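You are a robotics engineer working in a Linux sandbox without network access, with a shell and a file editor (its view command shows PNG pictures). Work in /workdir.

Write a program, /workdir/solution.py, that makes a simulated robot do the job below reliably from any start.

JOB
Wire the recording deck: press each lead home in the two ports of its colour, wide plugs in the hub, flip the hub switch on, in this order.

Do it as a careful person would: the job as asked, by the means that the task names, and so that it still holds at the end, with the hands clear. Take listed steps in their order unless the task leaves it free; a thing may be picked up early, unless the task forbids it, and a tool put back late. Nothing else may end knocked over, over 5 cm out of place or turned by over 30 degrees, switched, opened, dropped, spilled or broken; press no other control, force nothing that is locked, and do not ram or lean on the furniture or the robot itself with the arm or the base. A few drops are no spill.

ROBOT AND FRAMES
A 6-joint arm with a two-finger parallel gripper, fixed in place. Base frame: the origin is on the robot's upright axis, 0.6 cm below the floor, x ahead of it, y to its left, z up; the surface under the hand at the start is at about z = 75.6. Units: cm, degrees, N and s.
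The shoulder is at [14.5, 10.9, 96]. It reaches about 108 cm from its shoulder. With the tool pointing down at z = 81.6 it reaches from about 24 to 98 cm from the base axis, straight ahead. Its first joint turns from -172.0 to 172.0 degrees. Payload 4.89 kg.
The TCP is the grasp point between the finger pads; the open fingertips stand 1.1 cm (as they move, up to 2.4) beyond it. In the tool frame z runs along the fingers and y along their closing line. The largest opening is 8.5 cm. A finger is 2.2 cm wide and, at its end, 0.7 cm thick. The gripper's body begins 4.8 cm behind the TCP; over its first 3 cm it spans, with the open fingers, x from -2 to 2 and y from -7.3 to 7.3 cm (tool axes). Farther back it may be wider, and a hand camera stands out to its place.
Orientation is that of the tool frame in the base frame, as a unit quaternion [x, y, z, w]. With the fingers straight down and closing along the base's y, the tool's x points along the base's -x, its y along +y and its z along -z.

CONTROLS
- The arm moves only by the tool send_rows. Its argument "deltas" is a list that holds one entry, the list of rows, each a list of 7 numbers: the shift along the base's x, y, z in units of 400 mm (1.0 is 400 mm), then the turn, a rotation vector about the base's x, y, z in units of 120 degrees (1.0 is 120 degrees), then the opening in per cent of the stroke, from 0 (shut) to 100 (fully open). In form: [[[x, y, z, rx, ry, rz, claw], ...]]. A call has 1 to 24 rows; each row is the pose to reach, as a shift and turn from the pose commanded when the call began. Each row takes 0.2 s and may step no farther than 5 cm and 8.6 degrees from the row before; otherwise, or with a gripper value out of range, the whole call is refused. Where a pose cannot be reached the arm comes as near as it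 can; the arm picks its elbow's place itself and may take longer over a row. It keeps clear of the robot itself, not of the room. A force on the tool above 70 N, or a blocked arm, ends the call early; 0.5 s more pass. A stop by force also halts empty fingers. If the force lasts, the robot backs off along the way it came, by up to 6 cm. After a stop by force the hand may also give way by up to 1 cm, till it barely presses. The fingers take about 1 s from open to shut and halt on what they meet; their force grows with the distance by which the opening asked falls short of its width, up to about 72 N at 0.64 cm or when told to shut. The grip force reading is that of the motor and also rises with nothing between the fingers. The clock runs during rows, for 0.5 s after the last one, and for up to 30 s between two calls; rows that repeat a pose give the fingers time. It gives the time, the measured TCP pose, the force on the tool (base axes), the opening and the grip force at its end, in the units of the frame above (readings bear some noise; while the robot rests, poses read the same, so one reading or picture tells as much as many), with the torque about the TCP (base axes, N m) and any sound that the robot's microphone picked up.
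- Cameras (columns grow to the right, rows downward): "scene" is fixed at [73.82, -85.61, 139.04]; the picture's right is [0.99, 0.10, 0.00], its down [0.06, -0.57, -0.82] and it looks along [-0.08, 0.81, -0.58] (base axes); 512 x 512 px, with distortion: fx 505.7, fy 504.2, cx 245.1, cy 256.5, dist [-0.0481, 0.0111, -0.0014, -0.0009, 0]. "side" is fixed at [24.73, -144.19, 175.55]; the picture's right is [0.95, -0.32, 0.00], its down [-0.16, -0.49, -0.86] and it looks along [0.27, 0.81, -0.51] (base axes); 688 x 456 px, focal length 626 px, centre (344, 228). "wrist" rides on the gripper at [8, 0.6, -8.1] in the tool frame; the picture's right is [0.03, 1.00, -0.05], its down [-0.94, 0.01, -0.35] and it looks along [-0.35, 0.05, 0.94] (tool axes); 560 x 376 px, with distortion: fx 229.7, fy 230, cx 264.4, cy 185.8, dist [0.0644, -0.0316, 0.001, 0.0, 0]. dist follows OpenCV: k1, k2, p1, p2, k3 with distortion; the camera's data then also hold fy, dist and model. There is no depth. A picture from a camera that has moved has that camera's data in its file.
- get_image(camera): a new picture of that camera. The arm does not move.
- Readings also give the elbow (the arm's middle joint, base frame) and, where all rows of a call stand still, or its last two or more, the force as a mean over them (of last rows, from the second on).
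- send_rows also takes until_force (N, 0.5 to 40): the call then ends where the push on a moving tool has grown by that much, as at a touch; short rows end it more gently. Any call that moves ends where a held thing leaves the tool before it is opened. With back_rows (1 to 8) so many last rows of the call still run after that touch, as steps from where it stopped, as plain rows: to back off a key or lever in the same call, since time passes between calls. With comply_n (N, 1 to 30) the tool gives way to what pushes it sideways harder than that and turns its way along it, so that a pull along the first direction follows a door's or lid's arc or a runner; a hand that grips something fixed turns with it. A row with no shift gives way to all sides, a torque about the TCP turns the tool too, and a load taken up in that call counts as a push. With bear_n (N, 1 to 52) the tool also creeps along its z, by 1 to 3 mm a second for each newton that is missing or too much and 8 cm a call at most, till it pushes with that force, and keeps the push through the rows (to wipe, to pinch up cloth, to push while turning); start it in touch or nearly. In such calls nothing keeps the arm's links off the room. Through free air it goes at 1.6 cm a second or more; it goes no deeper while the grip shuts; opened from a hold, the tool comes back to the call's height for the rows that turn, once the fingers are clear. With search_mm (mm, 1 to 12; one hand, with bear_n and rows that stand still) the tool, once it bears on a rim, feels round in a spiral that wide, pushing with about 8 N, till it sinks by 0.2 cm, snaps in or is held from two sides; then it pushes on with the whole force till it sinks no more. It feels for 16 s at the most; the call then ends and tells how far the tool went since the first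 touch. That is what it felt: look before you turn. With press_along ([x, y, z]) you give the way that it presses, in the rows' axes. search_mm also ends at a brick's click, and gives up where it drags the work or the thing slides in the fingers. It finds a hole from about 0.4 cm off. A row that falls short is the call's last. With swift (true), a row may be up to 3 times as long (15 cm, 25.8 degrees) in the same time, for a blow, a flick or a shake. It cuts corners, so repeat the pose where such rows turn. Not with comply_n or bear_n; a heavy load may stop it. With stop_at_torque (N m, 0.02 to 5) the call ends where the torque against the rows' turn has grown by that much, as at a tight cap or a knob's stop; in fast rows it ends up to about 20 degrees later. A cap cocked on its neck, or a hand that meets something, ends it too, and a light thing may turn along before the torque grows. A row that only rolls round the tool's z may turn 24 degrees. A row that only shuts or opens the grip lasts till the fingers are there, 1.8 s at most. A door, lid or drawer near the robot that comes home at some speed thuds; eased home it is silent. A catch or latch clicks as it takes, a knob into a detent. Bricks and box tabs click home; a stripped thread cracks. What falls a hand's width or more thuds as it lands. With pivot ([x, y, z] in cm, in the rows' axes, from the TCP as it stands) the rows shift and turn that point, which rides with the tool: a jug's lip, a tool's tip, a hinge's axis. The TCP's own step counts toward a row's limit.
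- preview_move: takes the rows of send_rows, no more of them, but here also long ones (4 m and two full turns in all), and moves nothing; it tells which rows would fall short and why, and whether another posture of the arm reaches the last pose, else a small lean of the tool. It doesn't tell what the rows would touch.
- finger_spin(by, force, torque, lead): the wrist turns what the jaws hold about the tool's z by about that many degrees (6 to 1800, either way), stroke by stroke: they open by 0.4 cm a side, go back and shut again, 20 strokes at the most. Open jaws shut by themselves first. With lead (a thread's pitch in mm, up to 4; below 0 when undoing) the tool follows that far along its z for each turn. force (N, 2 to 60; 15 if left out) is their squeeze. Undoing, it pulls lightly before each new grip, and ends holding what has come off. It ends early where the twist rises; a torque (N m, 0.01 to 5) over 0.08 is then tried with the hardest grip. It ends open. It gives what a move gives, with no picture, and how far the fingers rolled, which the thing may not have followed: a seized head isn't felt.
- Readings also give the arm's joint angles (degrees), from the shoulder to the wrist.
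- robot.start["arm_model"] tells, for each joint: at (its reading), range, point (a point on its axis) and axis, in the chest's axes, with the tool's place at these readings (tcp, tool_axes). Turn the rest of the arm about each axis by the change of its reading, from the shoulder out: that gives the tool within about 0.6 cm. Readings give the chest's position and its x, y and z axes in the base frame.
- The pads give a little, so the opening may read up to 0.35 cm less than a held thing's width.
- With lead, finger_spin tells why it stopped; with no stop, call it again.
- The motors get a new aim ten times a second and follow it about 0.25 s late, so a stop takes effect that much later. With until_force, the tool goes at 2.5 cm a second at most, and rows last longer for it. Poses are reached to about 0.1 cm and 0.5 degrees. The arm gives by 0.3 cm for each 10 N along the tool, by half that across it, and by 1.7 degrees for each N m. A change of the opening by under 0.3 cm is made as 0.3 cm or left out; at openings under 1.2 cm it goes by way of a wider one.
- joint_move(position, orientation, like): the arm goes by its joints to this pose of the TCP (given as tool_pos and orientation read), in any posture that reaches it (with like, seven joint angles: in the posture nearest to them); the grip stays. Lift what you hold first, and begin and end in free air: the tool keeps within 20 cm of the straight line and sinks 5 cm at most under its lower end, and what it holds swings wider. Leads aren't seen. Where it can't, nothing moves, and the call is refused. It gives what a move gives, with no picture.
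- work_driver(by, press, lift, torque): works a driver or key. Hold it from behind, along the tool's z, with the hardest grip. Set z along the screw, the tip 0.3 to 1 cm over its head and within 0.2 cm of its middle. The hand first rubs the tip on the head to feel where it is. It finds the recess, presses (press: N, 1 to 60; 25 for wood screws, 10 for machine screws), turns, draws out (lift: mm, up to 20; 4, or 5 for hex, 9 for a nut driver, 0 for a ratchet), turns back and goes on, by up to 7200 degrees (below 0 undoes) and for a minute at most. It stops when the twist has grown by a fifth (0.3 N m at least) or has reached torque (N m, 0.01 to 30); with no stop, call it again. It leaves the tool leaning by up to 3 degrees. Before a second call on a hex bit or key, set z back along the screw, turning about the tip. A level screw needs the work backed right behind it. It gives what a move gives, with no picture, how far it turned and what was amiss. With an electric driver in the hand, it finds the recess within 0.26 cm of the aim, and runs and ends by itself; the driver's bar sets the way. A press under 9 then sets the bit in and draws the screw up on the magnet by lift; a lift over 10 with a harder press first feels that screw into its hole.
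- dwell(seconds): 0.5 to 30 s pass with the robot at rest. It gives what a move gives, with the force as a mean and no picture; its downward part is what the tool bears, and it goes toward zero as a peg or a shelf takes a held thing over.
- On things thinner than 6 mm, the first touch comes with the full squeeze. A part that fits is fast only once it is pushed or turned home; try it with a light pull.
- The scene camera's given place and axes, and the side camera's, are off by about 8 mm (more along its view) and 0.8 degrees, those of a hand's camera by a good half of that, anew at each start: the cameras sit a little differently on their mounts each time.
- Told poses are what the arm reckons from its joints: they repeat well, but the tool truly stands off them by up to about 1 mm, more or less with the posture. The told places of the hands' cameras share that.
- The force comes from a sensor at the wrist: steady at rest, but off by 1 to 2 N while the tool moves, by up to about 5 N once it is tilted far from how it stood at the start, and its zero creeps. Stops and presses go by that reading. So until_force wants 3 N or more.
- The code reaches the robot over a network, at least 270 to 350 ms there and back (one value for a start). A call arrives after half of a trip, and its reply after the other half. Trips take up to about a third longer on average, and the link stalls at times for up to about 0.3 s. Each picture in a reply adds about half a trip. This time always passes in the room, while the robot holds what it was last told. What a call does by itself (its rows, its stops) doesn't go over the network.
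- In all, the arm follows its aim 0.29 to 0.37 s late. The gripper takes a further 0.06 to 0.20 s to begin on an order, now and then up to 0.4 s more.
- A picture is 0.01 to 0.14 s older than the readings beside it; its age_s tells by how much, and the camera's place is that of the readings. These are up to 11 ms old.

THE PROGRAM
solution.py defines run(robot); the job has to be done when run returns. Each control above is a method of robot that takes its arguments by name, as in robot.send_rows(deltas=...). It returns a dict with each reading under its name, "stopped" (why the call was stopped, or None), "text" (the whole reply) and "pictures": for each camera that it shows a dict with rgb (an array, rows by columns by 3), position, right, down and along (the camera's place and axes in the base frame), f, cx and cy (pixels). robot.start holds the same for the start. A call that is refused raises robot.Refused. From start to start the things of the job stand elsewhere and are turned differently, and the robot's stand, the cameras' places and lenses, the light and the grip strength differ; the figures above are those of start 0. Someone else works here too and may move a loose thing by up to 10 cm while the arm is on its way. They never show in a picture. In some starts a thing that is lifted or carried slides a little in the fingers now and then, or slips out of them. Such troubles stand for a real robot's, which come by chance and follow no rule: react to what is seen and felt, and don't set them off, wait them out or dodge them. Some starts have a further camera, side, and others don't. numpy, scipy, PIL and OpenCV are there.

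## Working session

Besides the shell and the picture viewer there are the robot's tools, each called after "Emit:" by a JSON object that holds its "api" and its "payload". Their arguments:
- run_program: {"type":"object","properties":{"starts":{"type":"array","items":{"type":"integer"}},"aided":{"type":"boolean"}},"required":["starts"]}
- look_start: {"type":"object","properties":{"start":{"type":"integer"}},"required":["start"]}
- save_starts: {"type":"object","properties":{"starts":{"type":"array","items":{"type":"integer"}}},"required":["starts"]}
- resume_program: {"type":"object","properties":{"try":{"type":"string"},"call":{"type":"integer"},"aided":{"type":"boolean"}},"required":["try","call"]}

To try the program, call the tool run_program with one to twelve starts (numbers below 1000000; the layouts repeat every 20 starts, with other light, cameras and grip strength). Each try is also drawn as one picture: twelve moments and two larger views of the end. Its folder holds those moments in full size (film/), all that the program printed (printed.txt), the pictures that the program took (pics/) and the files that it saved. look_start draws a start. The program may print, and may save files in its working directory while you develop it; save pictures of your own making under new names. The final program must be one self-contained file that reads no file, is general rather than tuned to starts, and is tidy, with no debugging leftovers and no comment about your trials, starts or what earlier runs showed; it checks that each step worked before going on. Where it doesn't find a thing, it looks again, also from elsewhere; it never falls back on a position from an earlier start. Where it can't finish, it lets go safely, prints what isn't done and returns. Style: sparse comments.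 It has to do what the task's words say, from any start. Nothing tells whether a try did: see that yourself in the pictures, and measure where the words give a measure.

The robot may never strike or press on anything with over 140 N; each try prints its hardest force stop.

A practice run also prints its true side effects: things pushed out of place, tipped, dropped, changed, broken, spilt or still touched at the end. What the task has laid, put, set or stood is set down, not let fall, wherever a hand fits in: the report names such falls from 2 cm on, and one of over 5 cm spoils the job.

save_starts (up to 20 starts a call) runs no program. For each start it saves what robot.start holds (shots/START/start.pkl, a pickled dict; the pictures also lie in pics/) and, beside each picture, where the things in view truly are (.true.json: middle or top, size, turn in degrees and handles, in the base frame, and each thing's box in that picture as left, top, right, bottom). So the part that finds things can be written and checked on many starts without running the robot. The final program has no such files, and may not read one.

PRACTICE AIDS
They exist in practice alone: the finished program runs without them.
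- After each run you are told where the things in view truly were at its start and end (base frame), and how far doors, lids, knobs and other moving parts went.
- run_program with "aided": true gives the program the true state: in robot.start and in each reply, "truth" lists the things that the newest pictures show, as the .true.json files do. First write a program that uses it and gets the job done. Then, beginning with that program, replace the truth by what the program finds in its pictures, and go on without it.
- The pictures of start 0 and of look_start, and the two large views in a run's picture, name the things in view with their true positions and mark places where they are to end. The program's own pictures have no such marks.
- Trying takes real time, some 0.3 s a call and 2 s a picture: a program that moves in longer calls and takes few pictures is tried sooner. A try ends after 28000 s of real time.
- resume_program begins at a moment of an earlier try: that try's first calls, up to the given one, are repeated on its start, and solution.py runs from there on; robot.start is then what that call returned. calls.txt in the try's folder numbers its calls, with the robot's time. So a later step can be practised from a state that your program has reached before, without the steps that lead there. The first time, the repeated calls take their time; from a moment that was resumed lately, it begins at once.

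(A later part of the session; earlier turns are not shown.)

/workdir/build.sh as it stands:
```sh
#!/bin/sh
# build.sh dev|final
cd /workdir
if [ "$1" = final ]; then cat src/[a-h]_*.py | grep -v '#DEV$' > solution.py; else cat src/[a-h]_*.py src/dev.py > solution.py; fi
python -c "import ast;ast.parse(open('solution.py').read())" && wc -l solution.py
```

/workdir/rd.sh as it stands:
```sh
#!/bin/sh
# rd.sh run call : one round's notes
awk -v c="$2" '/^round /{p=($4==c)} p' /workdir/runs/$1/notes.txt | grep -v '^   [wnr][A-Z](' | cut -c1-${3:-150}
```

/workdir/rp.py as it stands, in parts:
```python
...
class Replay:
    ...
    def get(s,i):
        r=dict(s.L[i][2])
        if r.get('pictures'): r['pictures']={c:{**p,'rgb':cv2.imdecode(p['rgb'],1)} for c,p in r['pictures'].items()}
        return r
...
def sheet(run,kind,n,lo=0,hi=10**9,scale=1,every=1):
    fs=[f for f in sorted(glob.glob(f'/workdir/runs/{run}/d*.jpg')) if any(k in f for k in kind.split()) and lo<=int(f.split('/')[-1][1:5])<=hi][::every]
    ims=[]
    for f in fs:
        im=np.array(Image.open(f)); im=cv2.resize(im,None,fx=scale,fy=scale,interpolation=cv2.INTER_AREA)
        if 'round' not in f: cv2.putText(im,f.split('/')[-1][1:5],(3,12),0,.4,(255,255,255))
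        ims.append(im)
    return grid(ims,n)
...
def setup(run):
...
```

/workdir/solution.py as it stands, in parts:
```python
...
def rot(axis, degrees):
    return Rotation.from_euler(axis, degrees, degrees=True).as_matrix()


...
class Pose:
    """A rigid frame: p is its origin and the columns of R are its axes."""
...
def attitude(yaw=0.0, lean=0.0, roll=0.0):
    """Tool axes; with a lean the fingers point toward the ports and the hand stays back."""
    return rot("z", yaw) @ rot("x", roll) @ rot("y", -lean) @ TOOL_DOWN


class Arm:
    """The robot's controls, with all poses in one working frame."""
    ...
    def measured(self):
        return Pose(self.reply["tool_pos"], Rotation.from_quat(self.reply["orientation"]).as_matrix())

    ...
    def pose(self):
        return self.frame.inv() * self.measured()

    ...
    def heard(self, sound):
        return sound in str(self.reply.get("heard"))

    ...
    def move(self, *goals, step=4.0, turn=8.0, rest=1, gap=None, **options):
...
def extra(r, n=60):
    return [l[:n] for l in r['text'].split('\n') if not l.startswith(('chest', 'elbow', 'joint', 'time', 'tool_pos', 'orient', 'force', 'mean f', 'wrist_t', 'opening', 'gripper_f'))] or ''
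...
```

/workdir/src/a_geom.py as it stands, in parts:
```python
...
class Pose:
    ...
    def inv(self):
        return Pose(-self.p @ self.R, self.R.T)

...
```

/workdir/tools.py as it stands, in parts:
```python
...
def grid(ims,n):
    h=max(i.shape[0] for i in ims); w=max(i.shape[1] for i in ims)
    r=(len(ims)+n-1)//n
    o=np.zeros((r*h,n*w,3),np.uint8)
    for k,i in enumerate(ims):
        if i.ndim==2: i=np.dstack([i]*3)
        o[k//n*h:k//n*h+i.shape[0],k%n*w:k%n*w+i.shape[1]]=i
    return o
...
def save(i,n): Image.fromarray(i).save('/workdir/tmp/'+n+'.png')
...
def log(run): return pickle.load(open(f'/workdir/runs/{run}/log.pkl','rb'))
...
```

View /workdir/tmp/a.png

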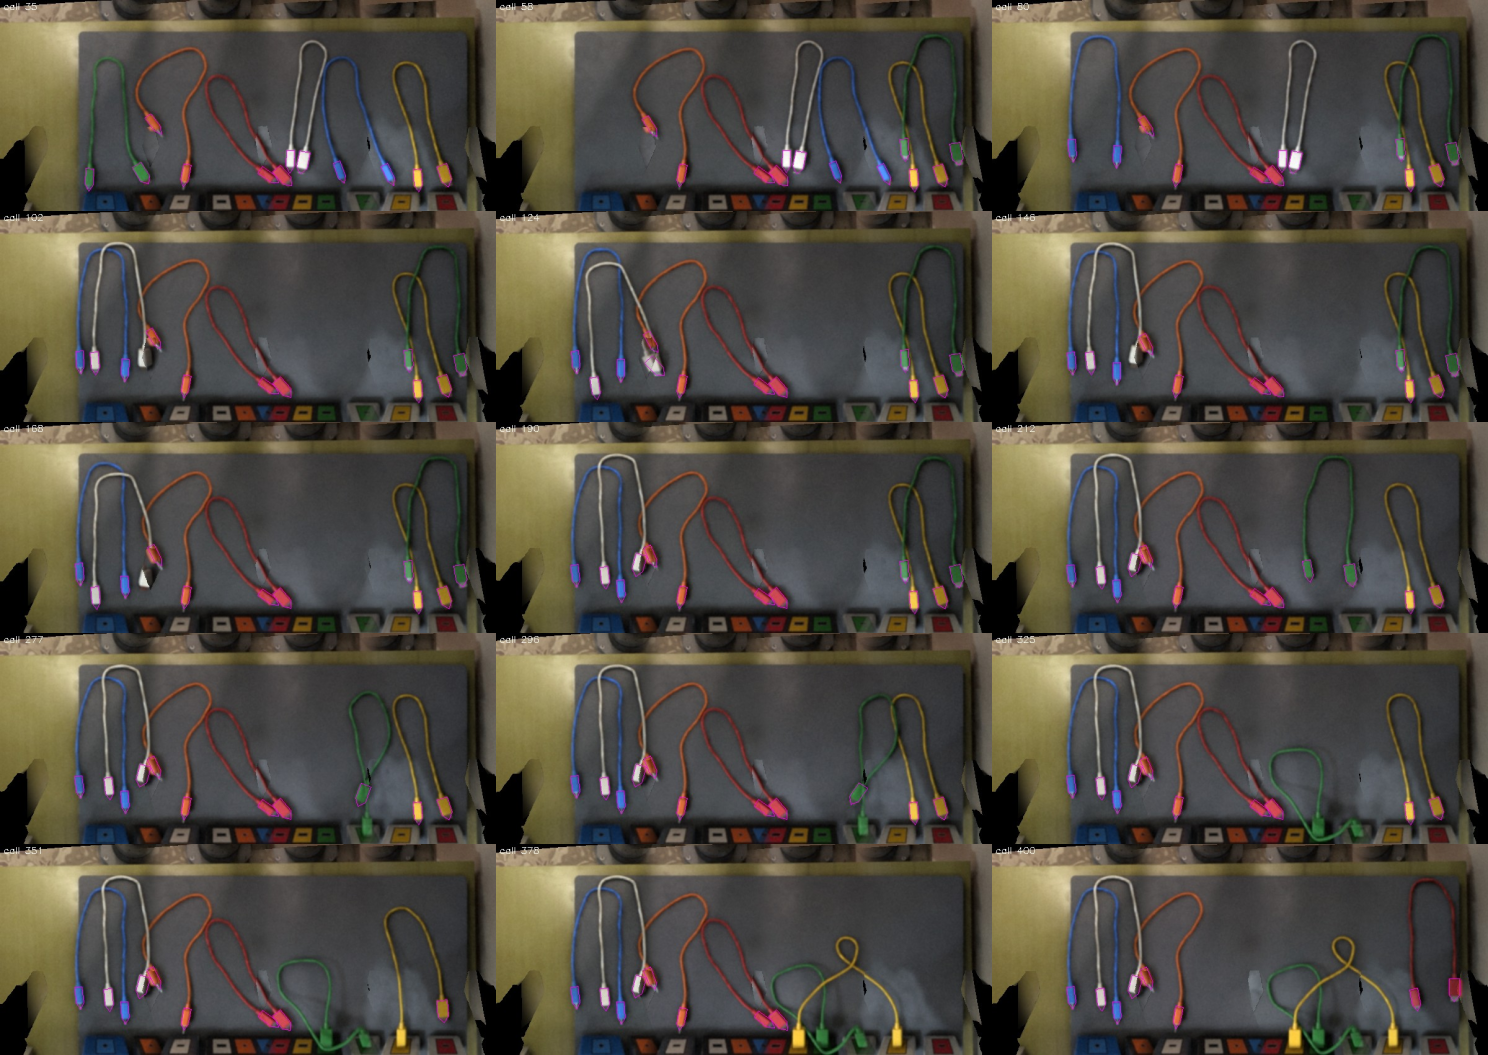

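```bash
cd /workdir && sed -n 28,80p runs/013_start0/notes.txt | cut -c1-150; echo; grep -n "shift \|->\|tap\|snap" runs/013_start1/notes.txt | cut -c1-130 | sed -n 10,60p
```

```text
   shut 0.24 66.9 
   up 0.24 [ 0.29 -0.34 -0.6 ] 
round 3 call 102 t 263 seated 0
  shift [0. 0. 0.] [ 0. -0.  0.] 17 17
  plan 1.8 B[-31,-24]2 G[19,25]2 O[-18,-10]2 R[-13,-0]2 W[-28,-24]2 Y[23,35]2
   narrow [-5.97 20.21  0.45] -28 score 0.81 grasp 0.1 cost 0.1
   wide [-8.3  23.76  0.45] -8 score 0.90 grasp 0.1 cost 0.3
  -> narrow green to 14.5
   close [ 0.01  0.04 -0.  ] 0 0.84
   grasp cost 0.03 firm True body True gap 2.34 [-0.45 -0.    0.22] skew -0 lean 8 z 0.45 true [-0.17  0.12  0.04] -0 tilt 90
   landed [-0.01 -0.02 -0.01] 
   shut 1.28 71.2 
   carried [ 0.19 -0.13 -0.46] 1.28 
   held [-0.   -0.01  0.  ] pitch 0.6 score 0.67 kept 0.63 true [-0.07  0.07  0.03] -1 tilt 90
      -0.65 [-0.72 -0.04 -0.01] [-0.48 -0.1  -0.4 ] 1.28 
      -0.30 [-0.51 -0.05 -0.02] [-7.58  0.41  0.23] 1.28 
      0.05 [-0.31  0.01  0.02] [-12.04   0.77   1.03] 1.28 
      0.40 [ 0.2  -0.02 -0.01] [-9.24  0.37  0.28] 1.28 
      tap 2.0 [ 1.16 -0.11 -0.06] [8.13 0.36 2.7 ] 1.28 ['heard: snap']
round 4 call 130 t 320 seated 1
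  shift [ 0.8  -0.2  -0.49] [ 0.9  -0.14 -0.66] 6 5
   seat green 14.5 [-0.15 -0.08 -0.02] 0.74 [0.99 0.99]
  plan 1.5 B[-31,-24]2 G[9,24]1 O[-18,-11]2 R[-13,-0]2 W[-28,-24]2 Y[23,35]2
   wide [-8.53 22.9   0.45] 37 score 0.82 grasp 0.1 cost 0.2
  -> wide green to 8.5
   close [ 0.02  0.01 -0.01] 0 0.83
   grasp cost 0.09 firm True body True gap 2.74 [-0.45 -0.    0.22] skew -0 lean 8 z 0.44 true [0.08 0.14 0.05] -0 tilt 90
   landed [ 0.01 -0.01  0.03] 
   shut 1.68 71.7 
   carried [ 0.15 -0.04 -0.44] 1.68 
   held [ 0.1  -0.02  0.01] pitch -1.2 score 0.73 kept 0.73 true [-0.1   0.18  0.05] 0 tilt 90
      -0.85 [-0.83  0.03  0.  ] [-0.67 -0.24  0.17] 1.68 
      -0.50 [-0.58  0.03  0.03] [-5.64 -0.98  0.19] 1.68 
      -0.15 [-0.44  0.07  0.03] [-10.33   0.21   0.78] 1.68 
      0.20 [0.03 0.05 0.02] [-9.94 -0.21  1.13] 1.68 ['heard: snap']
round 5 call 156 t 379 seated 2
  shift [0. 0. 0.] [-0.  0.  0.] 16 16
   seat green 14.5 [-0.18 -0.08  0.01] 0.76 [0.99 0.99]
  -> again green 14.5
   landed [0.03 0.   0.01] 
   shut 1.32 72.0 
      -0.05 [-0.15  0.04  0.03] [-3.04 -0.31  0.33] 1.28 
      0.30 [-0.03  0.05  0.06] [-11.59   0.51   1.93] 1.28 
      0.65 [0.25 0.05 0.04] [-13.85  -1.05   4.14] 1.28 
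      tap 2.0 [ 1.16 -0.02 -0.03] [ 7.09 -1.06  4.1 ] 1.28 
      tap 3.2 [ 2.68  0.02 -0.05] [0.36 0.19 3.4 ] 1.28 ['heard: pop']
      tap 4.4 [ 4.69  0.03 -0.35] [-0.19 -0.46 -0.6 ] 1.28 
round 6 call 180 t 425 seated 2
  shift [1.2 2.8 0. ] [1.2 2.8 0. ] 0 0
   seat green 8.5 [-1.2   0.07  0.01] 0.01 [0.1  0.39]
   seat green 14.5 [-0.14 -0.    0.  ] 0.02 [0.01 0.39]
  plan 8.6 B[-30,-22]2 G[5,13]0 O[-31,-7]2 R[-16,3]2 W[-26,-22]2 Y[23,35]2
  -> tug green

41:  -> move white [-22.5 -27. ]
47:  shift [0. 0. 0.] [0. 0. 0.] 17 17
51:  -> narrow green to 14.5
62:      tap 2.0 [ 0.92 -0.04 -0.08] [ 6.47 -0.26  3.7 ] 1.27 ['heard: snap']
64:  shift [ 0.8   0.   -0.49] [ 0.68 -0.02 -0.51] 19 19
67:  -> wide green to 8.5
78:      0.55 [0.08 0.01 0.06] [-15.52   0.35   2.04] 1.68 ['heard: snap']
80:  shift [0. 0. 0.] [0. 0. 0.] 16 16
83:  -> move white [-25.5 -24.5]
89:  shift [0. 0. 0.] [-0.  0.  0.] 16 16
91:  -> move white [-22.5 -26.5]
97:  shift [0. 0. 0.] [-0.  0.  0.] 17 17
102:  -> narrow yellow to 21.0
110:  shift [0. 0. 0.] [0. 0. 0.] 17 17
114:  -> narrow yellow to 21.0
125:      tap 2.0 [ 1.04  0.07 -0.07] [7.74 1.74 1.8 ] 1.27 
126:      tap 3.2 [ 2.61  0.02 -0.05] [-0.4  -0.05  4.2 ] 1.27 
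127:      tap 4.4 [ 4.61  0.04 -0.38] [-0.45  0.34 -1.  ] 1.27 
135:  shift [ 3.2   0.2  -2.59] [ 3.36  0.12 -2.92] 7 7
139:  -> wide yellow to 5.1
149:      0.20 [-0.07 -0.01  0.04] [-9.68 -0.81  0.25] 1.68 ['heard: snap']
151:  shift [0. 0. 0.] [-0.  0.  0.] 16 16
154:  -> narrow yellow to 21.0
162:  shift [0. 0. 0.] [-0.  0.  0.] 16 15
166:  -> narrow yellow to 21.0
174:  shift [0. 0. 0.] [-0.  0.  0.] 17 16
177:  -> narrow yellow to 21.0
185:  shift [0. 0. 0.] [-0.  0.  0.] 16 15
187:  -> again green 14.5
193:      tap 2.0 [ 1.09 -0.04  0.03] [5.26 0.37 4.  ] 1.27 
194:      tap 3.2 [ 2.59  0.03 -0.13] [-0.48  0.29  4.5 ] 1.27 ['heard: pop']
195:      tap 4.4 [ 4.92 -0.13 -0.12] [ 8.4  -3.18 -0.3 ] 1.32 ['heard: snap']
197:  shift [ 3.6   0.   -2.43] [ 3.68 -0.07 -2.54] 7 6
200:  -> narrow yellow to 21.0
211:      tap 2.0 [ 0.81 -0.04 -0.22] [-0.98 -0.23  3.4 ] 1.27 
212:      tap 3.2 [ 2.23 -0.06 -0.41] [-0.37 -0.45 -1.2 ] 1.27 
213:      tap 4.4 [ 4.13 -0.02 -0.38] [ 0.09  0.35 -1.3 ] 1.27 
221:  shift [ 3.8  -0.4  -2.92] [ 3.92 -0.44 -3.01] 5 5
226:  -> narrow yellow to 21.0
237:      tap 2.0 [ 0.92 -0.04 -0.29] [-0.71  0.33  0.9 ] 1.27 
238:      tap 3.2 [ 2.38 -0.02 -0.41] [-0.05 -0.36 -0.1 ] 1.27 
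239:      tap 4.4 [ 4.44 -0.04 -0.35] [ 0.13 -0.05 -1.5 ] 1.27 
247:  shift [ 3.6   0.2  -3.08] [ 3.67  0.06 -3.23] 7 7
252:  -> narrow yellow to 21.0
265:      tap 2.0 [ 0.16  0.01 -0.07] [-8.93  0.25  1.8 ] 1.27 ['out of reach, approached as far as the arm can: row 1 (row 1']
266:      tap 3.2 [ 0.16 -0.07 -0.01] [-9.53  2.12 -0.  ] 1.27 ['out of reach, approached as far as the arm can: row 1 (row 1']
267:      tap 4.4 [ 0.34 -0.14  0.25] [-9.86  0.6   0.9 ] 1.27 ['out of reach, approached as far as the arm can: row 1 (row 1']
274:      tap 2.0 [ 0.52 -0.08 -0.16] [-10.17  -0.78   1.1 ] 1.27 ['out of reach, approached as far as the arm can: row 1 (row 1']
275:      tap 3.2 [ 0.62 -0.07  0.02] [-10.89   1.84   0.9 ] 1.27 ['out of reach, approached as far as the arm can: row 1 (row 1']
276:      tap 4.4 [ 0.75 -0.18  0.21] [-10.93   0.04   1.9 ] 1.27 ['out of reach, approached as far as the arm can: row 1 (row 1']
281:  shift [ 0.8   0.   -0.81] [ 0.8   0.12 -0.73] 17 15
```

View /workdir/tmp/b.png

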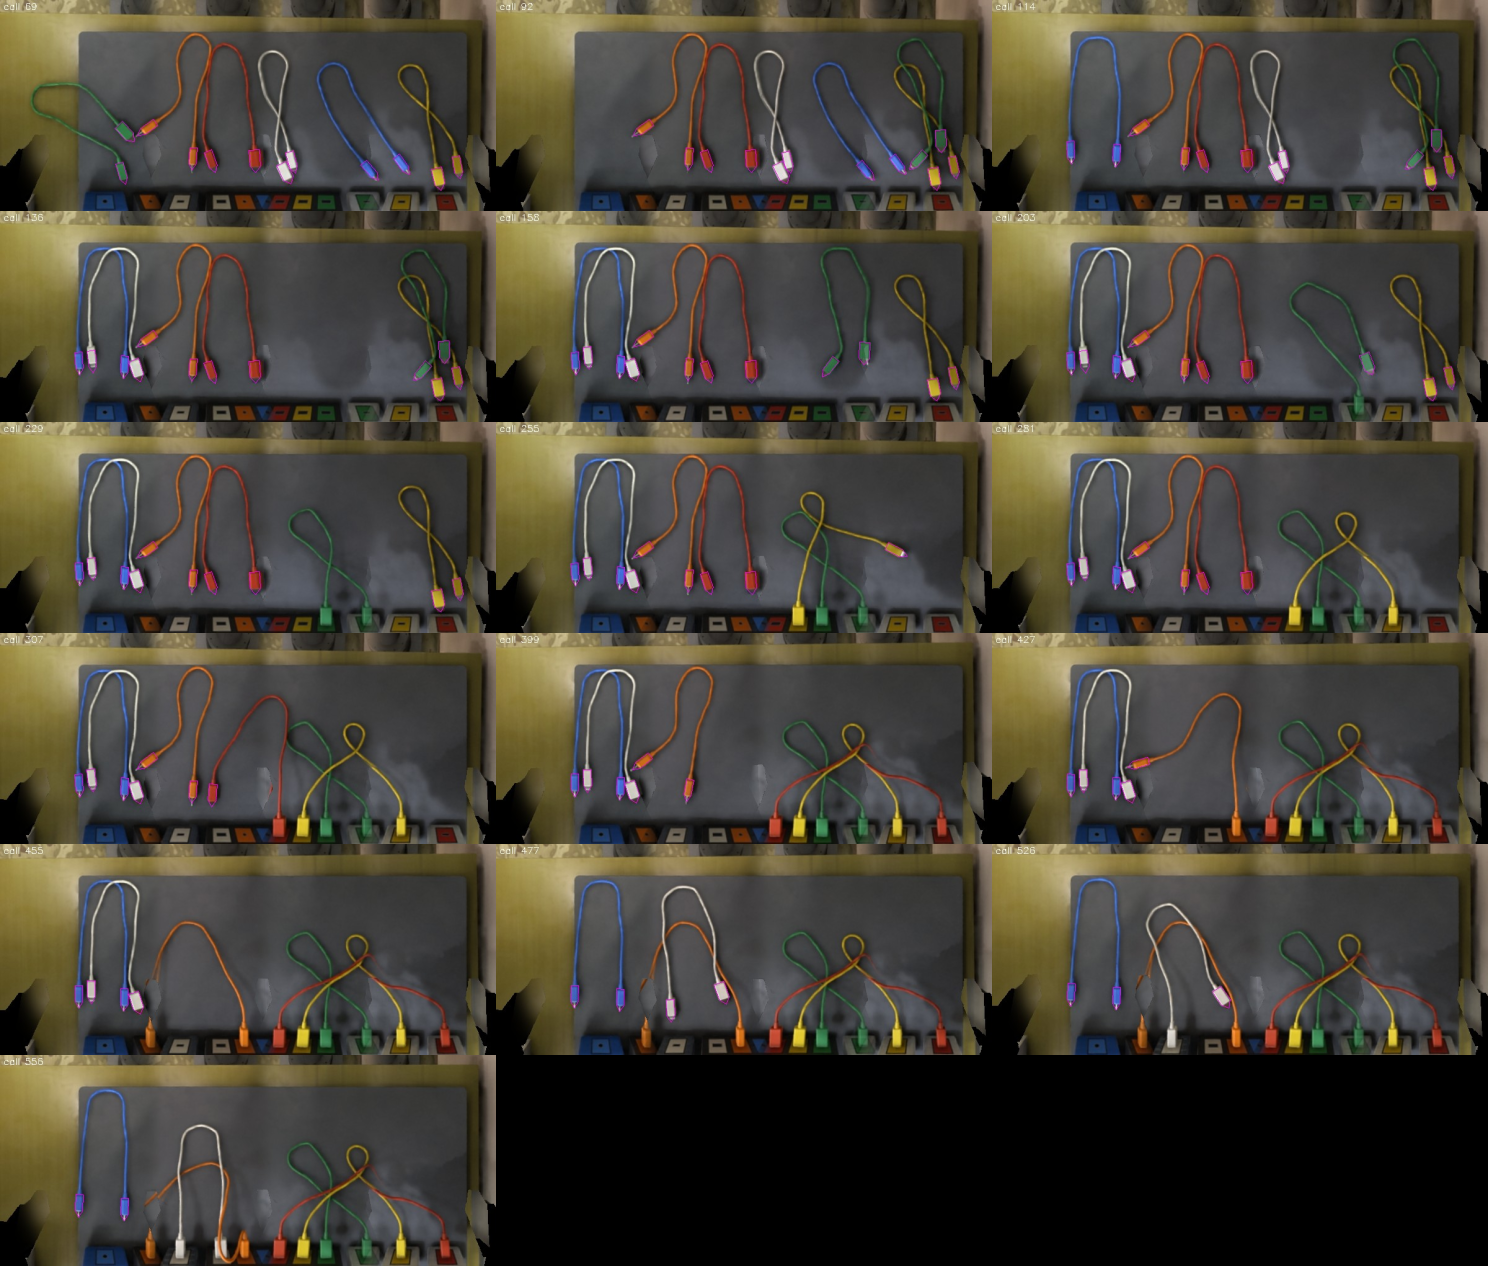

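```bash
cd /workdir && sed -n '49,79p;100,165p;198,220p' runs/013_start1/notes.txt | cut -c1-140; cat src/x2.py; for r in runs/00[89]_* runs/01[01]_*; do echo $r; cut -c1-110 $r/notes.txt | tail -22; done 2>/dev/null | head -120
```

```text
   narrow [-7.92 17.74  0.45] 5 score 0.80 grasp 0.0 cost 0.0
   wide [-6.82 25.03  0.45] 0 score 0.87 grasp 1.0 cost 1.1
  -> narrow green to 14.5
   close [ 0.03  0.01 -0.  ] 0 0.85
   grasp cost 0.00 firm True body True gap 2.34 [-0.45  0.    0.22] skew -0 lean 8 z 0.45 true [-0.13  0.12  0.02] 0 tilt 90
   landed [0.03 0.06 0.05] 
   shut 1.27 28.3 
   carried [-0.43  0.25 -0.64] 1.27 
   held [ 0.01  0.03 -0.01] pitch 0.7 score 0.58 kept 0.57 true [-0.16  0.07  0.04] 1 tilt 90
      -0.65 [-0.68 -0.01 -0.05] [-1.79  0.3  -1.5 ] 1.27 
      -0.30 [-0.49 -0.01 -0.03] [-8.37  0.3  -0.08] 1.27 
      0.05 [-0.3  -0.01 -0.02] [-14.3   -0.62   1.13] 1.27 
      0.40 [ 0.06  0.01 -0.03] [-13.94  -0.45   2.73] 1.27 
      tap 2.0 [ 0.92 -0.04 -0.08] [ 6.47 -0.26  3.7 ] 1.27 ['heard: snap']
round 6 call 173 t 435 seated 1
  shift [ 0.8   0.   -0.49] [ 0.68 -0.02 -0.51] 19 19
  plan 3.2 B[-33,-22]2 G[12,26]1 O[-19,-11]2 R[-8,-2]2 W[-34,-20]2 Y[26,31]2
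   wide [-6.78 24.68  0.45] 16 score 0.84 grasp 0.5 cost 0.7
  -> wide green to 8.5
   close [ 0.04  0.03 -0.  ] 0 0.79
   grasp cost 0.56 firm True body True gap 3.58 [-0.35 -0.22  0.22] skew 25 lean 8 z 0.45 true [-0.1   0.07  0.02] -0 tilt 90
   landed [ 0.01 -0.03 -0.02] 
   shut 1.68 27.8 
   carried [ 0.04  0.34 -0.54] 1.68 
   held [ 0.47 -0.    0.02] pitch -0.8 score 0.64 kept 0.55 true [-0.17  0.14  0.03] 1 tilt 90
      -0.85 [-0.85 -0.    0.02] [-0.55  0.25 -0.47] 1.68 
      -0.50 [-0.59  0.    0.06] [-5.55 -0.16 -0.66] 1.68 
      -0.15 [-0.42 -0.    0.08] [-9.63 -1.04  0.68] 1.68 
      0.20 [-0.06 -0.02  0.07] [-10.57  -1.01   0.73] 1.68 
      0.55 [0.08 0.01 0.06] [-15.52   0.35   2.04] 1.68 ['heard: snap']
round 7 call 200 t 495 seated 2
   narrow [-4.67 27.54  0.45] -8 score 0.68 grasp 3.1 cost 3.4
   wide [-4.48 29.23  0.45] -13 score 0.66 grasp 4.5 cost 5.8
  -> narrow yellow to 21.0
   close [0.12 0.   0.  ] 0 0.55
   grasp cost 3.12 firm False body False gap 2.12 [-7.58 -0.98  0.22] skew 31 lean 8 z 0.45 true [-0.21  0.12  0.02] -0 tilt 90
   landed [-0.02  0.02 -0.06] 
   shut 0.24 27.1 
   aside [-8.   23.25] 1
   carried [-0.62  0.61 -1.45] 0.24 
round 10 call 264 t 662 seated 2
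  shift [0. 0. 0.] [0. 0. 0.] 17 17
  plan 4.1 B[-33,-22]2 O[-19,-11]2 R[-8,-2]2 W[-31,-19]2 Y[22,29]2
   narrow [-8.55 25.46  0.45] 19 score 0.89 grasp 0.4 cost 0.5
   wide [-7.85 28.2   0.45] 13 score 0.89 grasp 2.7 cost 4.1
  -> narrow yellow to 21.0
   close [ 0.04 -0.03  0.  ] 0 0.85
   grasp cost 0.36 firm True body True gap 1.94 [-0.45 -0.2   0.22] skew -0 lean 8 z 0.45 true [-0.14  0.14  0.02] 0 tilt 90
   landed [ 0.05 -0.04  0.02] 
   shut 1.32 28.1 
   carried [ 0.21  0.61 -0.38] 1.32 
   held [ 0.04  0.03 -0.01] pitch 0.7 score 0.68 kept 0.63 true [-0.12  0.12 -0.02] 0 tilt 90
      -0.65 [-0.64  0.06 -0.01] [-2.33 -0.27 -1.  ] 1.27 
      -0.30 [-0.49  0.04  0.  ] [-9.42  0.38  0.43] 1.27 
      0.05 [-0.21  0.03 -0.01] [-10.96  -0.86   0.91] 1.27 
      0.40 [0.09 0.03 0.  ] [-12.39  -1.43   1.37] 1.27 
      tap 2.0 [ 1.04  0.07 -0.07] [7.74 1.74 1.8 ] 1.27 
      tap 3.2 [ 2.61  0.02 -0.05] [-0.4  -0.05  4.2 ] 1.27 
      tap 4.4 [ 4.61  0.04 -0.38] [-0.45  0.34 -1.  ] 1.27 
   held [-0.02  0.01 -0.  ] pitch -1.2 score 0.68 kept 0.67 true [-0.11  0.11 -0.01] -0 tilt 90
   search [ 5.4  -0.03  0.02] [-5.77 -0.67 -0.11] 1.27 ['the tool went since the first touch: [0.31, -0.12, 0.04]']
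      5.50 [ 5.38  0.04 -0.02] [ -9.76 -10.32  -3.26] 1.27 
   aside [-8. 21.] 1
   carried [ 0.02  0.5  -0.94] 1.27 
   FAILED
round 11 call 306 t 776 seated 2
  shift [ 3.2   0.2  -2.59] [ 3.36  0.12 -2.92] 7 7
  plan 3.7 B[-34,-23]2 O[-19,-12]2 R[-8,-2]2 W[-31,-19]2 Y[20,28]2
   narrow [-12.81  20.26   0.45] -2 score 0.91 grasp 0.0 cost 0.5
   wide [-12.18  27.18   0.45] 13 score 0.90 grasp 0.3 cost 0.5
  -> wide yellow to 5.1
   close [-0.01 -0.    0.  ] 0 0.85
   grasp cost 0.08 firm True body True gap 2.74 [-0.15  0.    0.22] skew 0 lean 8 z 0.45 true [-0.03  0.09  0.02] -0 tilt 90
   landed [-0.03  0.05  0.02] 
   shut 1.68 28.0 
   carried [-0.84  0.77 -1.08] 1.68 
   held [ 0.07  0.01 -0.  ] pitch -0.0 score 0.72 kept 0.71 true [-0.17  0.12  0.07] 0 tilt 90
      -0.85 [-0.88  0.01  0.02] [-0.78  0.31 -2.1 ] 1.68 
      -0.50 [-0.63  0.03  0.03] [-5.3   0.68  0.29] 1.68 
      -0.15 [-0.46  0.03  0.05] [-10.96  -1.41   1.51] 1.68 
      0.20 [-0.07 -0.01  0.04] [-9.68 -0.81  0.25] 1.68 ['heard: snap']
round 12 call 332 t 838 seated 3
  shift [0. 0. 0.] [-0.  0.  0.] 16 16
  plan 3.9 B[-34,-23]2 O[-19,-12]2 R[-8,-2]2 W[-31,-19]2 Y[5,20]1
   narrow [-10.86  18.93   0.66] 42 score 0.55 grasp 0.0 cost 0.5
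  -> narrow yellow to 21.0
   close [ 0.11  0.02 -0.  ] -1 0.36
   grasp cost 0.00 firm True body True gap 2.34 [-0.45 -0.    0.22] skew -0 lean 8 z 0.66 true [-0.19 -0.08  0.01] -171 tilt 90
   landed [-0.01  0.03 -0.02] 
   shut 0.92 28.1 
   rolled [-2.27  2.53  4.7 ]
   FAILED
round 13 call 353 t 882 seated 3
  shift [0. 0. 0.] [-0.  0.  0.] 16 15
   seat green 14.5 [-0.21 -0.12  0.01] 0.39 [0.99 0.98]
  plan 3.9 B[-34,-23]2 O[-19,-12]2 R[-8,-2]2 W[-31,-19]2 Y[5,19]1
   narrow [-10.01  17.82   0.45] 35 score 0.58 grasp 0.4 cost 1.4
  plan 3.6 B[-35,-22]2 O[-19,-12]2 R[-8,-2]2 W[-31,-20]2 Y[1,19]1
   narrow [-11.85  17.29   0.45] 77 score 0.70 grasp 2.7 cost 4.7
  -> narrow yellow to 21.0
   close [0.07 0.01 0.  ] 0 0.84
   grasp cost 0.54 firm True body True gap 2.34 [-0.45 -0.    0.22] skew 0 lean 8 z 0.45 true [0.   0.08 0.02] -1 tilt 90
   landed [ 0.06 -0.01 -0.01] 
   shut 1.32 27.7 
   carried [-0.97 -0.03 -0.87] 1.27 
   held [-0.01 -0.01 -0.01] pitch 3.0 score 0.59 kept 0.52 true [-0.18  0.11 -0.07] 1 tilt 89
      -0.65 [-0.65  0.04 -0.02] [-0.84  0.29 -0.9 ] 1.27 
      -0.30 [-0.41 -0.06 -0.03] [-2.67  0.66 -0.68] 1.27 
      0.05 [-0.23 -0.01 -0.17] [-8.35  0.52 -1.3 ] 1.27 
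      0.40 [ 0.14  0.01 -0.18] [-8.78  1.08 -1.28] 1.27 
      tap 2.0 [ 0.81 -0.04 -0.22] [-0.98 -0.23  3.4 ] 1.27 
      tap 3.2 [ 2.23 -0.06 -0.41] [-0.37 -0.45 -1.2 ] 1.27 
      tap 4.4 [ 4.13 -0.02 -0.38] [ 0.09  0.35 -1.3 ] 1.27 
   held [-0.   -0.01  0.  ] pitch -1.8 score 0.57 kept 0.52 true [-0.09  0.12  0.  ] 0 tilt 89
   search [5.98 0.07 0.16] [-3.76  0.39 -1.04] 1.27 ['the tool went since the first touch: [0.66, -0.2, 0.18]', 'stopped in row 3: it sank a
      6.08 [ 5.97  0.02 -0.03] [-4.08  1.26 -0.84] 1.27 
   aside [-8.   18.75] 1
   carried [-0.64  0.47 -1.26] 1.27 
   FAILED
round 17 call 461 t 1119 seated 3

def _run(robot):
    arm = Arm.__new__(Arm); arm.robot = robot; arm.reply = robot.start
    arm.frame = Pose((86.74, -17.97, 76.77), rot('z', -13.1)); arm.aim = arm.measured(); arm.gap = 0
    home = arm.pose.shifted(x=1.2)
    def go(x, z, **o):
        arm.move(home.shifted(x=x, z=z), step=0.2, rest=2, **o)
        print(f'{x:.2f} {z:.2f}', arm.pose.p - home.p, arm.force, np.array(arm.reply['wrist_torque']) @ arm.frame.R, arm.reply['opening'], extra(arm.reply))
        return 'snap' in str(arm.reply.get('heard'))
    x = -0.65
    for d in (0.8, 1.2, 1.8, 2.6, 3.6):
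        while True:
            go(x, 0)
            if -arm.force[0] > 3: break
            x += 0.2
        x = x + arm.force[0] / 20
        print('contact', x)
        go(x - 0.2, 0)
        arm.send([home.shifted(x=x + e) for e in (d, 0.5, 0.5)])
        print('JAB', d, arm.pose.p - home.p, arm.force, extra(arm.reply))
        if 'snap' in str(arm.reply.get('heard')): break
    robot.get_image(camera='wrist')
runs/008_start0
runs/009_start0
runs/010_start0
runs/011_start0
```

```bash
cd /workdir && cat ed.py && sed -n 278,286p runs/013_start1/calls.txt | cut -c1-200; sed -n 115,121p runs/013_start0/calls.txt | cut -c1-200; python - <<'EOF'
from rp import *
for run,lo in (('013_start1',279),('013_start0',115)):
    R,arm,deck,view,rounds=setup(run)
    view([r for r in rounds if r<lo][-1]); print(deck.frame.p,deck.frame.yaw)
    for i in range(lo,lo+6):
        r=R.L[i][2]
        if 'tool_pos' in r: print(i,deck.frame.inv()(r['tool_pos']),r['force'],r.get('heard'))
EOF
```

```text
def rep(name,old,new,count=1):
    p=f'/workdir/src/{name}.py'; s=open(p).read()
    assert old in s,('missing',old[:60])
    open(p,'w').write(s.replace(old,new,count))
def span(name,first,until,new):
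    p=f'/workdir/src/{name}.py'; s=open(p).read()
    a=s.index(first); b=s.index(until,a+1) if until else len(s)
    open(p,'w').write(s[:a]+new+s[b:])
278 699.4 s send_rows
279 701.2 s send_rows
280 703.0 s send_rows
281 704.6 s send_rows
282 706.2 s send_rows
283 707.8 s send_rows
284 709.4 s send_rows
285 711.0 s send_rows
286 713.4 s send_rows
115 295.9 s send_rows
116 297.8 s send_rows
117 299.6 s send_rows
118 301.4 s send_rows
119 303.0 s send_rows
120 304.4 s send_rows
121 306.2 s send_rows
[ 77.51 -12.36  75.43] -7.643391872443154
279 [-2.07 21.04  4.59] [-12.6, 0.5, 1.5] None
280 [-2.54 21.06  4.56] [-0.1, 0.2, -1.1] None
281 [-1.12 21.08  4.52] [7.9, 0.7, 1.8] None
282 [-1.11 21.09  4.54] [5.0, -0.3, -2.6] None
283 [ 0.46 21.03  4.54] [-0.4, 0.0, 4.2] None
284 [ 0.28 21.07  4.54] [0.2, 0.8, -1.2] None
[ 86.73 -17.97  76.73] -13.144308390439825
115 [-2.64 14.44  4.56] [-7.9, 2.1, 0.6] None
116 [-2.44 14.51  4.6 ] [-11.5, 3.6, 1.0] None
117 [-1.93 14.48  4.57] [-7.9, 2.4, 0.2] None
118 [-2.39 14.46  4.57] [-0.6, 0.2, -0.5] None
119 [-0.98 14.39  4.52] [8.0, -1.5, 2.7] snap
120 [-0.99 14.38  4.52] [2.3, 2.1, -0.4] None
```

```bash
cd /workdir && cat > src/x4.py <<'EOF'

def _run(robot):
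    arm = Arm.__new__(Arm); arm.robot = robot; arm.reply = robot.start
    arm.aim = arm.measured(); arm.gap = 0
    one = abs(arm.aim.p[2] - 80) < 0.5
    arm.frame = Pose((77.51, -12.36, 75.43), rot('z', -7.643)) if one else Pose((86.73, -17.97, 76.73), rot('z', -13.144))
    name, y = ('narrow yellow plug', 21.02) if one else ('narrow green plug', 14.5)
    def tell(s, look=True):
        t = ''
        if look:
            r = robot.get_image(camera='wrist')
            for q in r['truth']:
                if q['name'] == name:
                    P = arm.frame.inv() * Pose(q['centre'], rot('z', q['yaw'] + 90)) * Pose((2.1 - q['size'][2] / 2, 0, 0)); t += f"plug {P.p - (-1.35, y, 2.4)} {P.yaw:.0f} {q['tilt']}"
                if 'panel' in q['name']: t += f" panel {q.get('centre')} {q['yaw']}"
        print(s, arm.pose((-1.1, 0, 2.41)) - (0, y, 0), arm.force, np.array(arm.reply['wrist_torque']) @ arm.frame.R, arm.reply['opening'], extra(arm.reply), t)
    tell('start')
    arm.move(arm.pose, rest=2); tell('relax')
    arm.move(gap=2.0, rest=4); tell('open')
    arm.move(rest=10); tell('wait')
    def at(x, z, lean): return Pose((x, y, z), attitude(0, lean)) * Pose((1.1, 0, -2.41))
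    arm.move(at(-3.7, 2.0, 0), at(-3.7, 0.5, 0), step=0.5); tell('behind')
    arm.move(gap=0.8, rest=4); tell('narrow')
    arm.move(at(-2.8, 0.4, 0), step=0.1, until_force=4); tell('touch')
    x = arm.pose((-1.1, 0, 2.41))[0]
    arm.move(at(x, -0.7, 0), step=0.2, rest=2); tell('down')
    for lean in (-3, -6, -9, -12, -15, -18):
        arm.move(at(x, -0.7, lean), turn=1.5, rest=2); tell(f'lean {lean}')
        if arm.heard('snap'): break
EOF
./build.sh dev; cat src/x4.py >> solution.py; python - <<'EOF'
from tools import *
L=log('013_start1'); print([t['name'] for t in L[2][2]['truth']]); print([t for t in L[2][2]['truth'] if 'plug' not in t['name'] and 'lead' not in t['name']][:3])
EOF
```

```text
1675 solution.py
['red lead', 'wide red plug', 'narrow red plug', 'yellow lead', 'wide yellow plug', 'narrow yellow plug', 'green lead', 'wide green plug', 'narrow green plug', 'white lead', 'wide white plug', 'narrow white plug', 'orange lead', 'round orange plug', 'round orange plug', 'blue lead']
[]
```

Emit:
{"api": "resume_program", "payload": {"try": "013_start1", "call": 279, "aided": true}}

```text
start 1: the program ran to its end; ended at 733 s after 23 calls; force stops 0; side effects: rd panel is still touched; rd yellow b is still touched; picture: runs/014_start1/film.png
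truly, at the start (base frame, cm): red lead middle [60.0, -14.6, 75.7]; wide red plug middle [71.0, -14.4, 75.9], turned -97.0 degrees; narrow red plug middle [70.4, -18.6, 75.9], turned -97.0 degrees; yellow lead middle [65.3, 18.4, 75.7]; wide yellow plug middle [76.2, 17.3, 75.9], turned -106.0 degrees; narrow yellow plug middle [75.3, 14.5, 75.9], turned -118.0 degrees; green lead middle [60.8, -29.7, 76.0]; wide green plug middle [71.4, -36.1, 75.9], turned -121.0 degrees; narrow green plug middle [64.3, -39.4, 75.9], turned -137.0 degrees; white lead middle [64.3, -5.4, 75.7]; wide white plug middle [75.2, -5.2, 75.9], turned -111.0 degrees; narrow white plug middle [74.2, -11.2, 75.9], turned -123.0 degrees; orange lead middle [58.6, -25.1, 75.7]; round orange plug middle [71.3, -23.5, 76.0], turned -90.0 degrees; round orange plug middle [67.5, -29.7, 76.0], turned -99.0 degrees; blue lead middle [64.7, 0.5, 75.8]
truly, at the end (base frame, cm): red lead middle [60.7, -14.5, 75.7]; wide red plug middle [71.7, -14.4, 75.9], turned -99.0 degrees; narrow red plug middle [71.0, -18.5, 75.9], turned -99.0 degrees; yellow lead middle [67.1, 9.4, 75.9]; wide yellow plug middle [74.6, 17.1, 75.9], turned -71.0 degrees; narrow yellow plug middle [79.3, 8.7, 77.6], turned -98.0 degrees; green lead middle [67.9, -0.2, 76.7]; wide green plug middle [77.7, -3.7, 77.9], turned -99.0 degrees; narrow green plug middle [78.4, 2.2, 77.8], turned -96.0 degrees; white lead middle [58.6, -36.2, 75.8]; wide white plug middle [68.2, -31.1, 75.9], turned -101.0 degrees; narrow white plug middle [70.3, -41.8, 75.9], turned -105.0 degrees; orange lead middle [59.2, -24.1, 75.7]; round orange plug middle [71.4, -23.5, 76.0], turned -95.0 degrees; round orange plug middle [68.6, -29.6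, 76.0], turned -108.0 degrees; blue lead middle [57.1, -37.2, 75.6]
start [-0.65  0.01  2.35] [-12.39  -1.43   1.37] [-0.03  0.13 -0.02] 1.27  plug [-0.09  0.14  0.07] -0 90
relax [-0.64  0.01  2.35] [-12.46  -1.22   1.51] [-0.02  0.12 -0.01] 1.27  plug [-0.09  0.14  0.07] -0 90
open [-0.64  0.02  2.35] [-0.62 -0.05 -0.5 ] [-0.01 -0.07  0.  ] 2.0  plug [-0.09  0.14  0.07] -0 90
wait [-0.64  0.01  2.35] [-0.44  0.01 -0.46] [ 0.01 -0.06  0.01] 2.0  plug [-0.09  0.14  0.07] -0 90
behind [-3.31  0.04  0.46] [-0.34  0.26  0.3 ] [-0.03 -0.04  0.01] 2.0  plug [-0.09  0.14  0.07] -0 90
narrow [-3.31  0.04  0.47] [-0.45  0.26  0.04] [-0.02 -0.05  0.01] 0.8  plug [-0.09  0.14  0.07] -0 90
touch [-2.63 -0.01  0.4 ] [-1.36 -0.38 -0.1 ] [ 0.08 -0.14  0.01] 0.8 ['stopped in row 11: the force on the tool changed by as much '] plug [-0.07  0.04 -0.03] 1 91
down [-2.67 -0.01  0.03] [-6.45 -0.75 12.82] [0.02 0.02 0.01] 0.8  plug [-0.09  0.14 -0.23] 1 97
lean -3 [-2.66 -0.    0.04] [-11.32  -2.44  15.29] [ 0.02 -0.29 -0.02] 0.8  plug [ 0.03  0.05 -0.23] 1 97
lean -6 [-2.76  0.01  0.04] [-12.44  -2.36  14.45] [ 0.03 -0.26 -0.04] 0.8  plug [ 0.03  0.05 -0.23] -0 98
lean -9 [-2.76  0.01  0.02] [-13.92  -1.46  16.43] [ 0.04 -0.36 -0.05] 0.8  plug [ 0.22  0.08 -0.23] -0 98
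lean -12 [-2.8   0.02  0.05] [-14.93  -1.63  16.76] [ 0.13 -0.44 -0.09] 0.8 ['heard: snap'] plug [ 0.32  0.09 -0.23] -0 99
```

```bash
cd /workdir && sed -n '6,28p' runs/013_start10/notes.txt | cut -c1-140; ./rd.sh 013_start3 311; ./rd.sh 013_start3 491; python -c "
from rp import *
a=sheet('013_start10','grasp',3,0,90,1); b=sheet('013_start1','grasp',3,335,390,1); c=sheet('013_start3','grasp held',3,295,335,1)
save(grid([a,b,c],1),'a')
"
```

```text
round 0 call 35 t 61 seated 0
  shift [0. 0. 0.] [ 0.  0. -0.] 17 16
  plan 5.2 B[8,22]2>-27 G[-39,-23]2>5 O[-21,-9]2 R[-11,-2]2 W[-1,4]2>-27 Y[22,30]2
  -> move green [-25.5  26.5]
   pinch 0.1 [-15.8 -39.2] [-14.82 -39.49   0.  ] 91 -179
   landed [-0.01  0.02  0.02] 
   shut 0.0 34.6 
   FAILED
round 1 call 53 t 106 seated 0
  shift [0. 0. 0.] [ 0.  0. -0.] 17 17
  plan 5.8 B[8,22]2>-27 G[-39,-23]2>27 O[-21,-9]2 R[-11,-2]2 W[-1,4]2>-27 Y[22,30]2
  -> move green [-25.5  26.5]
   pinch 0.3 [-15.4 -39.3] [-14.72 -39.49   0.  ] 93 3
   landed [0.05 0.01 0.05] 
   shut 0.0 34.4 
   FAILED
round 2 call 69 t 140 seated 0
  shift [0. 0. 0.] [ 0.  0. -0.] 17 16
  plan 6.3 B[8,22]2>-27 G[-39,-23]2>27 O[-21,-9]2 R[-11,-2]2 W[-1,4]2>-27 Y[22,31]2
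  -> move green [-25.5  26.5]
   pinch 0.3 [-15.7 -39.2] [-16.59 -38.81   0.  ] 48 -42
   landed [ 0.    0.02 -0.06] 
   shut 0.13 42.9 
round 13 call 311 t 731 seated 1
  shift [0. 0. 0.] [0. 0. 0.] 16 16
  plan 1.2 B[-34,-25]2 G[4,14]1 O[-19,-10]1 R[-8,-2]2 W[-33,-23]1 Y[19,35]2
   narrow [-4.8  12.75  0.45] 65 score 0.78 grasp 0.2 cost 0.2
  -> narrow green to 14.5
   close [-0.09  0.07 -0.  ] -2 0.79
   grasp cost 0.08 firm True body True gap 2.34 [-0.15 -0.    0.22] skew 0 lean 8 z 0.45 true [-0.09  0.01  0.24] -0 tilt 79
   landed [ 0.01 -0.04 -0.02] 
   shut 1.29 71.6 
   carried [ 0.73 -0.23 -0.18] 1.32 
   held [ 0.01  0.01 -0.  ] pitch -0.4 score 0.50 kept 0.50 true [-0.11 -0.13  0.24] 1 tilt 79
      -0.65 [-0.61 -0.01  0.12] [-0.91 -0.29  3.49] 1.29 
      -0.30 [-0.41 -0.01  0.15] [-5.39  0.07  5.14] 1.29 
      0.05 [-0.31  0.    0.14] [-11.88  -0.43   6.91] 1.29 
      0.40 [-0.2  -0.02  0.14] [-20.54  -2.13   8.23] 1.29 
      0.75 [-0.07 -0.02  0.11] [-26.75  -2.46   8.84] 1.29 
      0.92 [-0.04 -0.01  0.11] [-34.14  -3.98   9.  ] 1.29 
   FAILED
round 20 call 491 t 1118 seated 6
  shift [ 3.2   0.2  -2.92] [ 3.3   0.18 -2.95] 3 3
   seat red 27.5 [0. 0. 0.] 0.0 [0.01 0.03]
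   seat yellow 21.0 [-0.11 -0.02  0.  ] 0.04 [0.39 0.5 ]
   seat yellow 5.1 [-0.26  0.12 -0.01] 0.04 [0.15 0.5 ]
   seat red 1.7 [ 0.    0.12 -0.01] 0.02 [0.12 0.17]
   seat green 14.5 [ 0.37 -0.07 -0.01] 0.11 [0.41 0.56]
   seat green 8.5 [-0.47 -0.03 -0.01] 0.02 [0.06 0.38]
  plan 5.3 B[-34,-23]2 G[10,17]0 O[-18,-9]2 R[-17,23]0>-16 W[-33,-22]2 Y[-10,30]0>0
  -> move red [-23.  -16.5]
   pinch 2.5 [-0.4  2.3] [-1.85  4.14  0.  ] 44 -46
   landed [ 0.   -0.01  0.03] 
   shut 0.2 71.6 
   snagged [-3.    5.54  5.51] [ 3.  -1.2 -1. ] ['stopped in row 3: the force on the tool changed by as much a']
```

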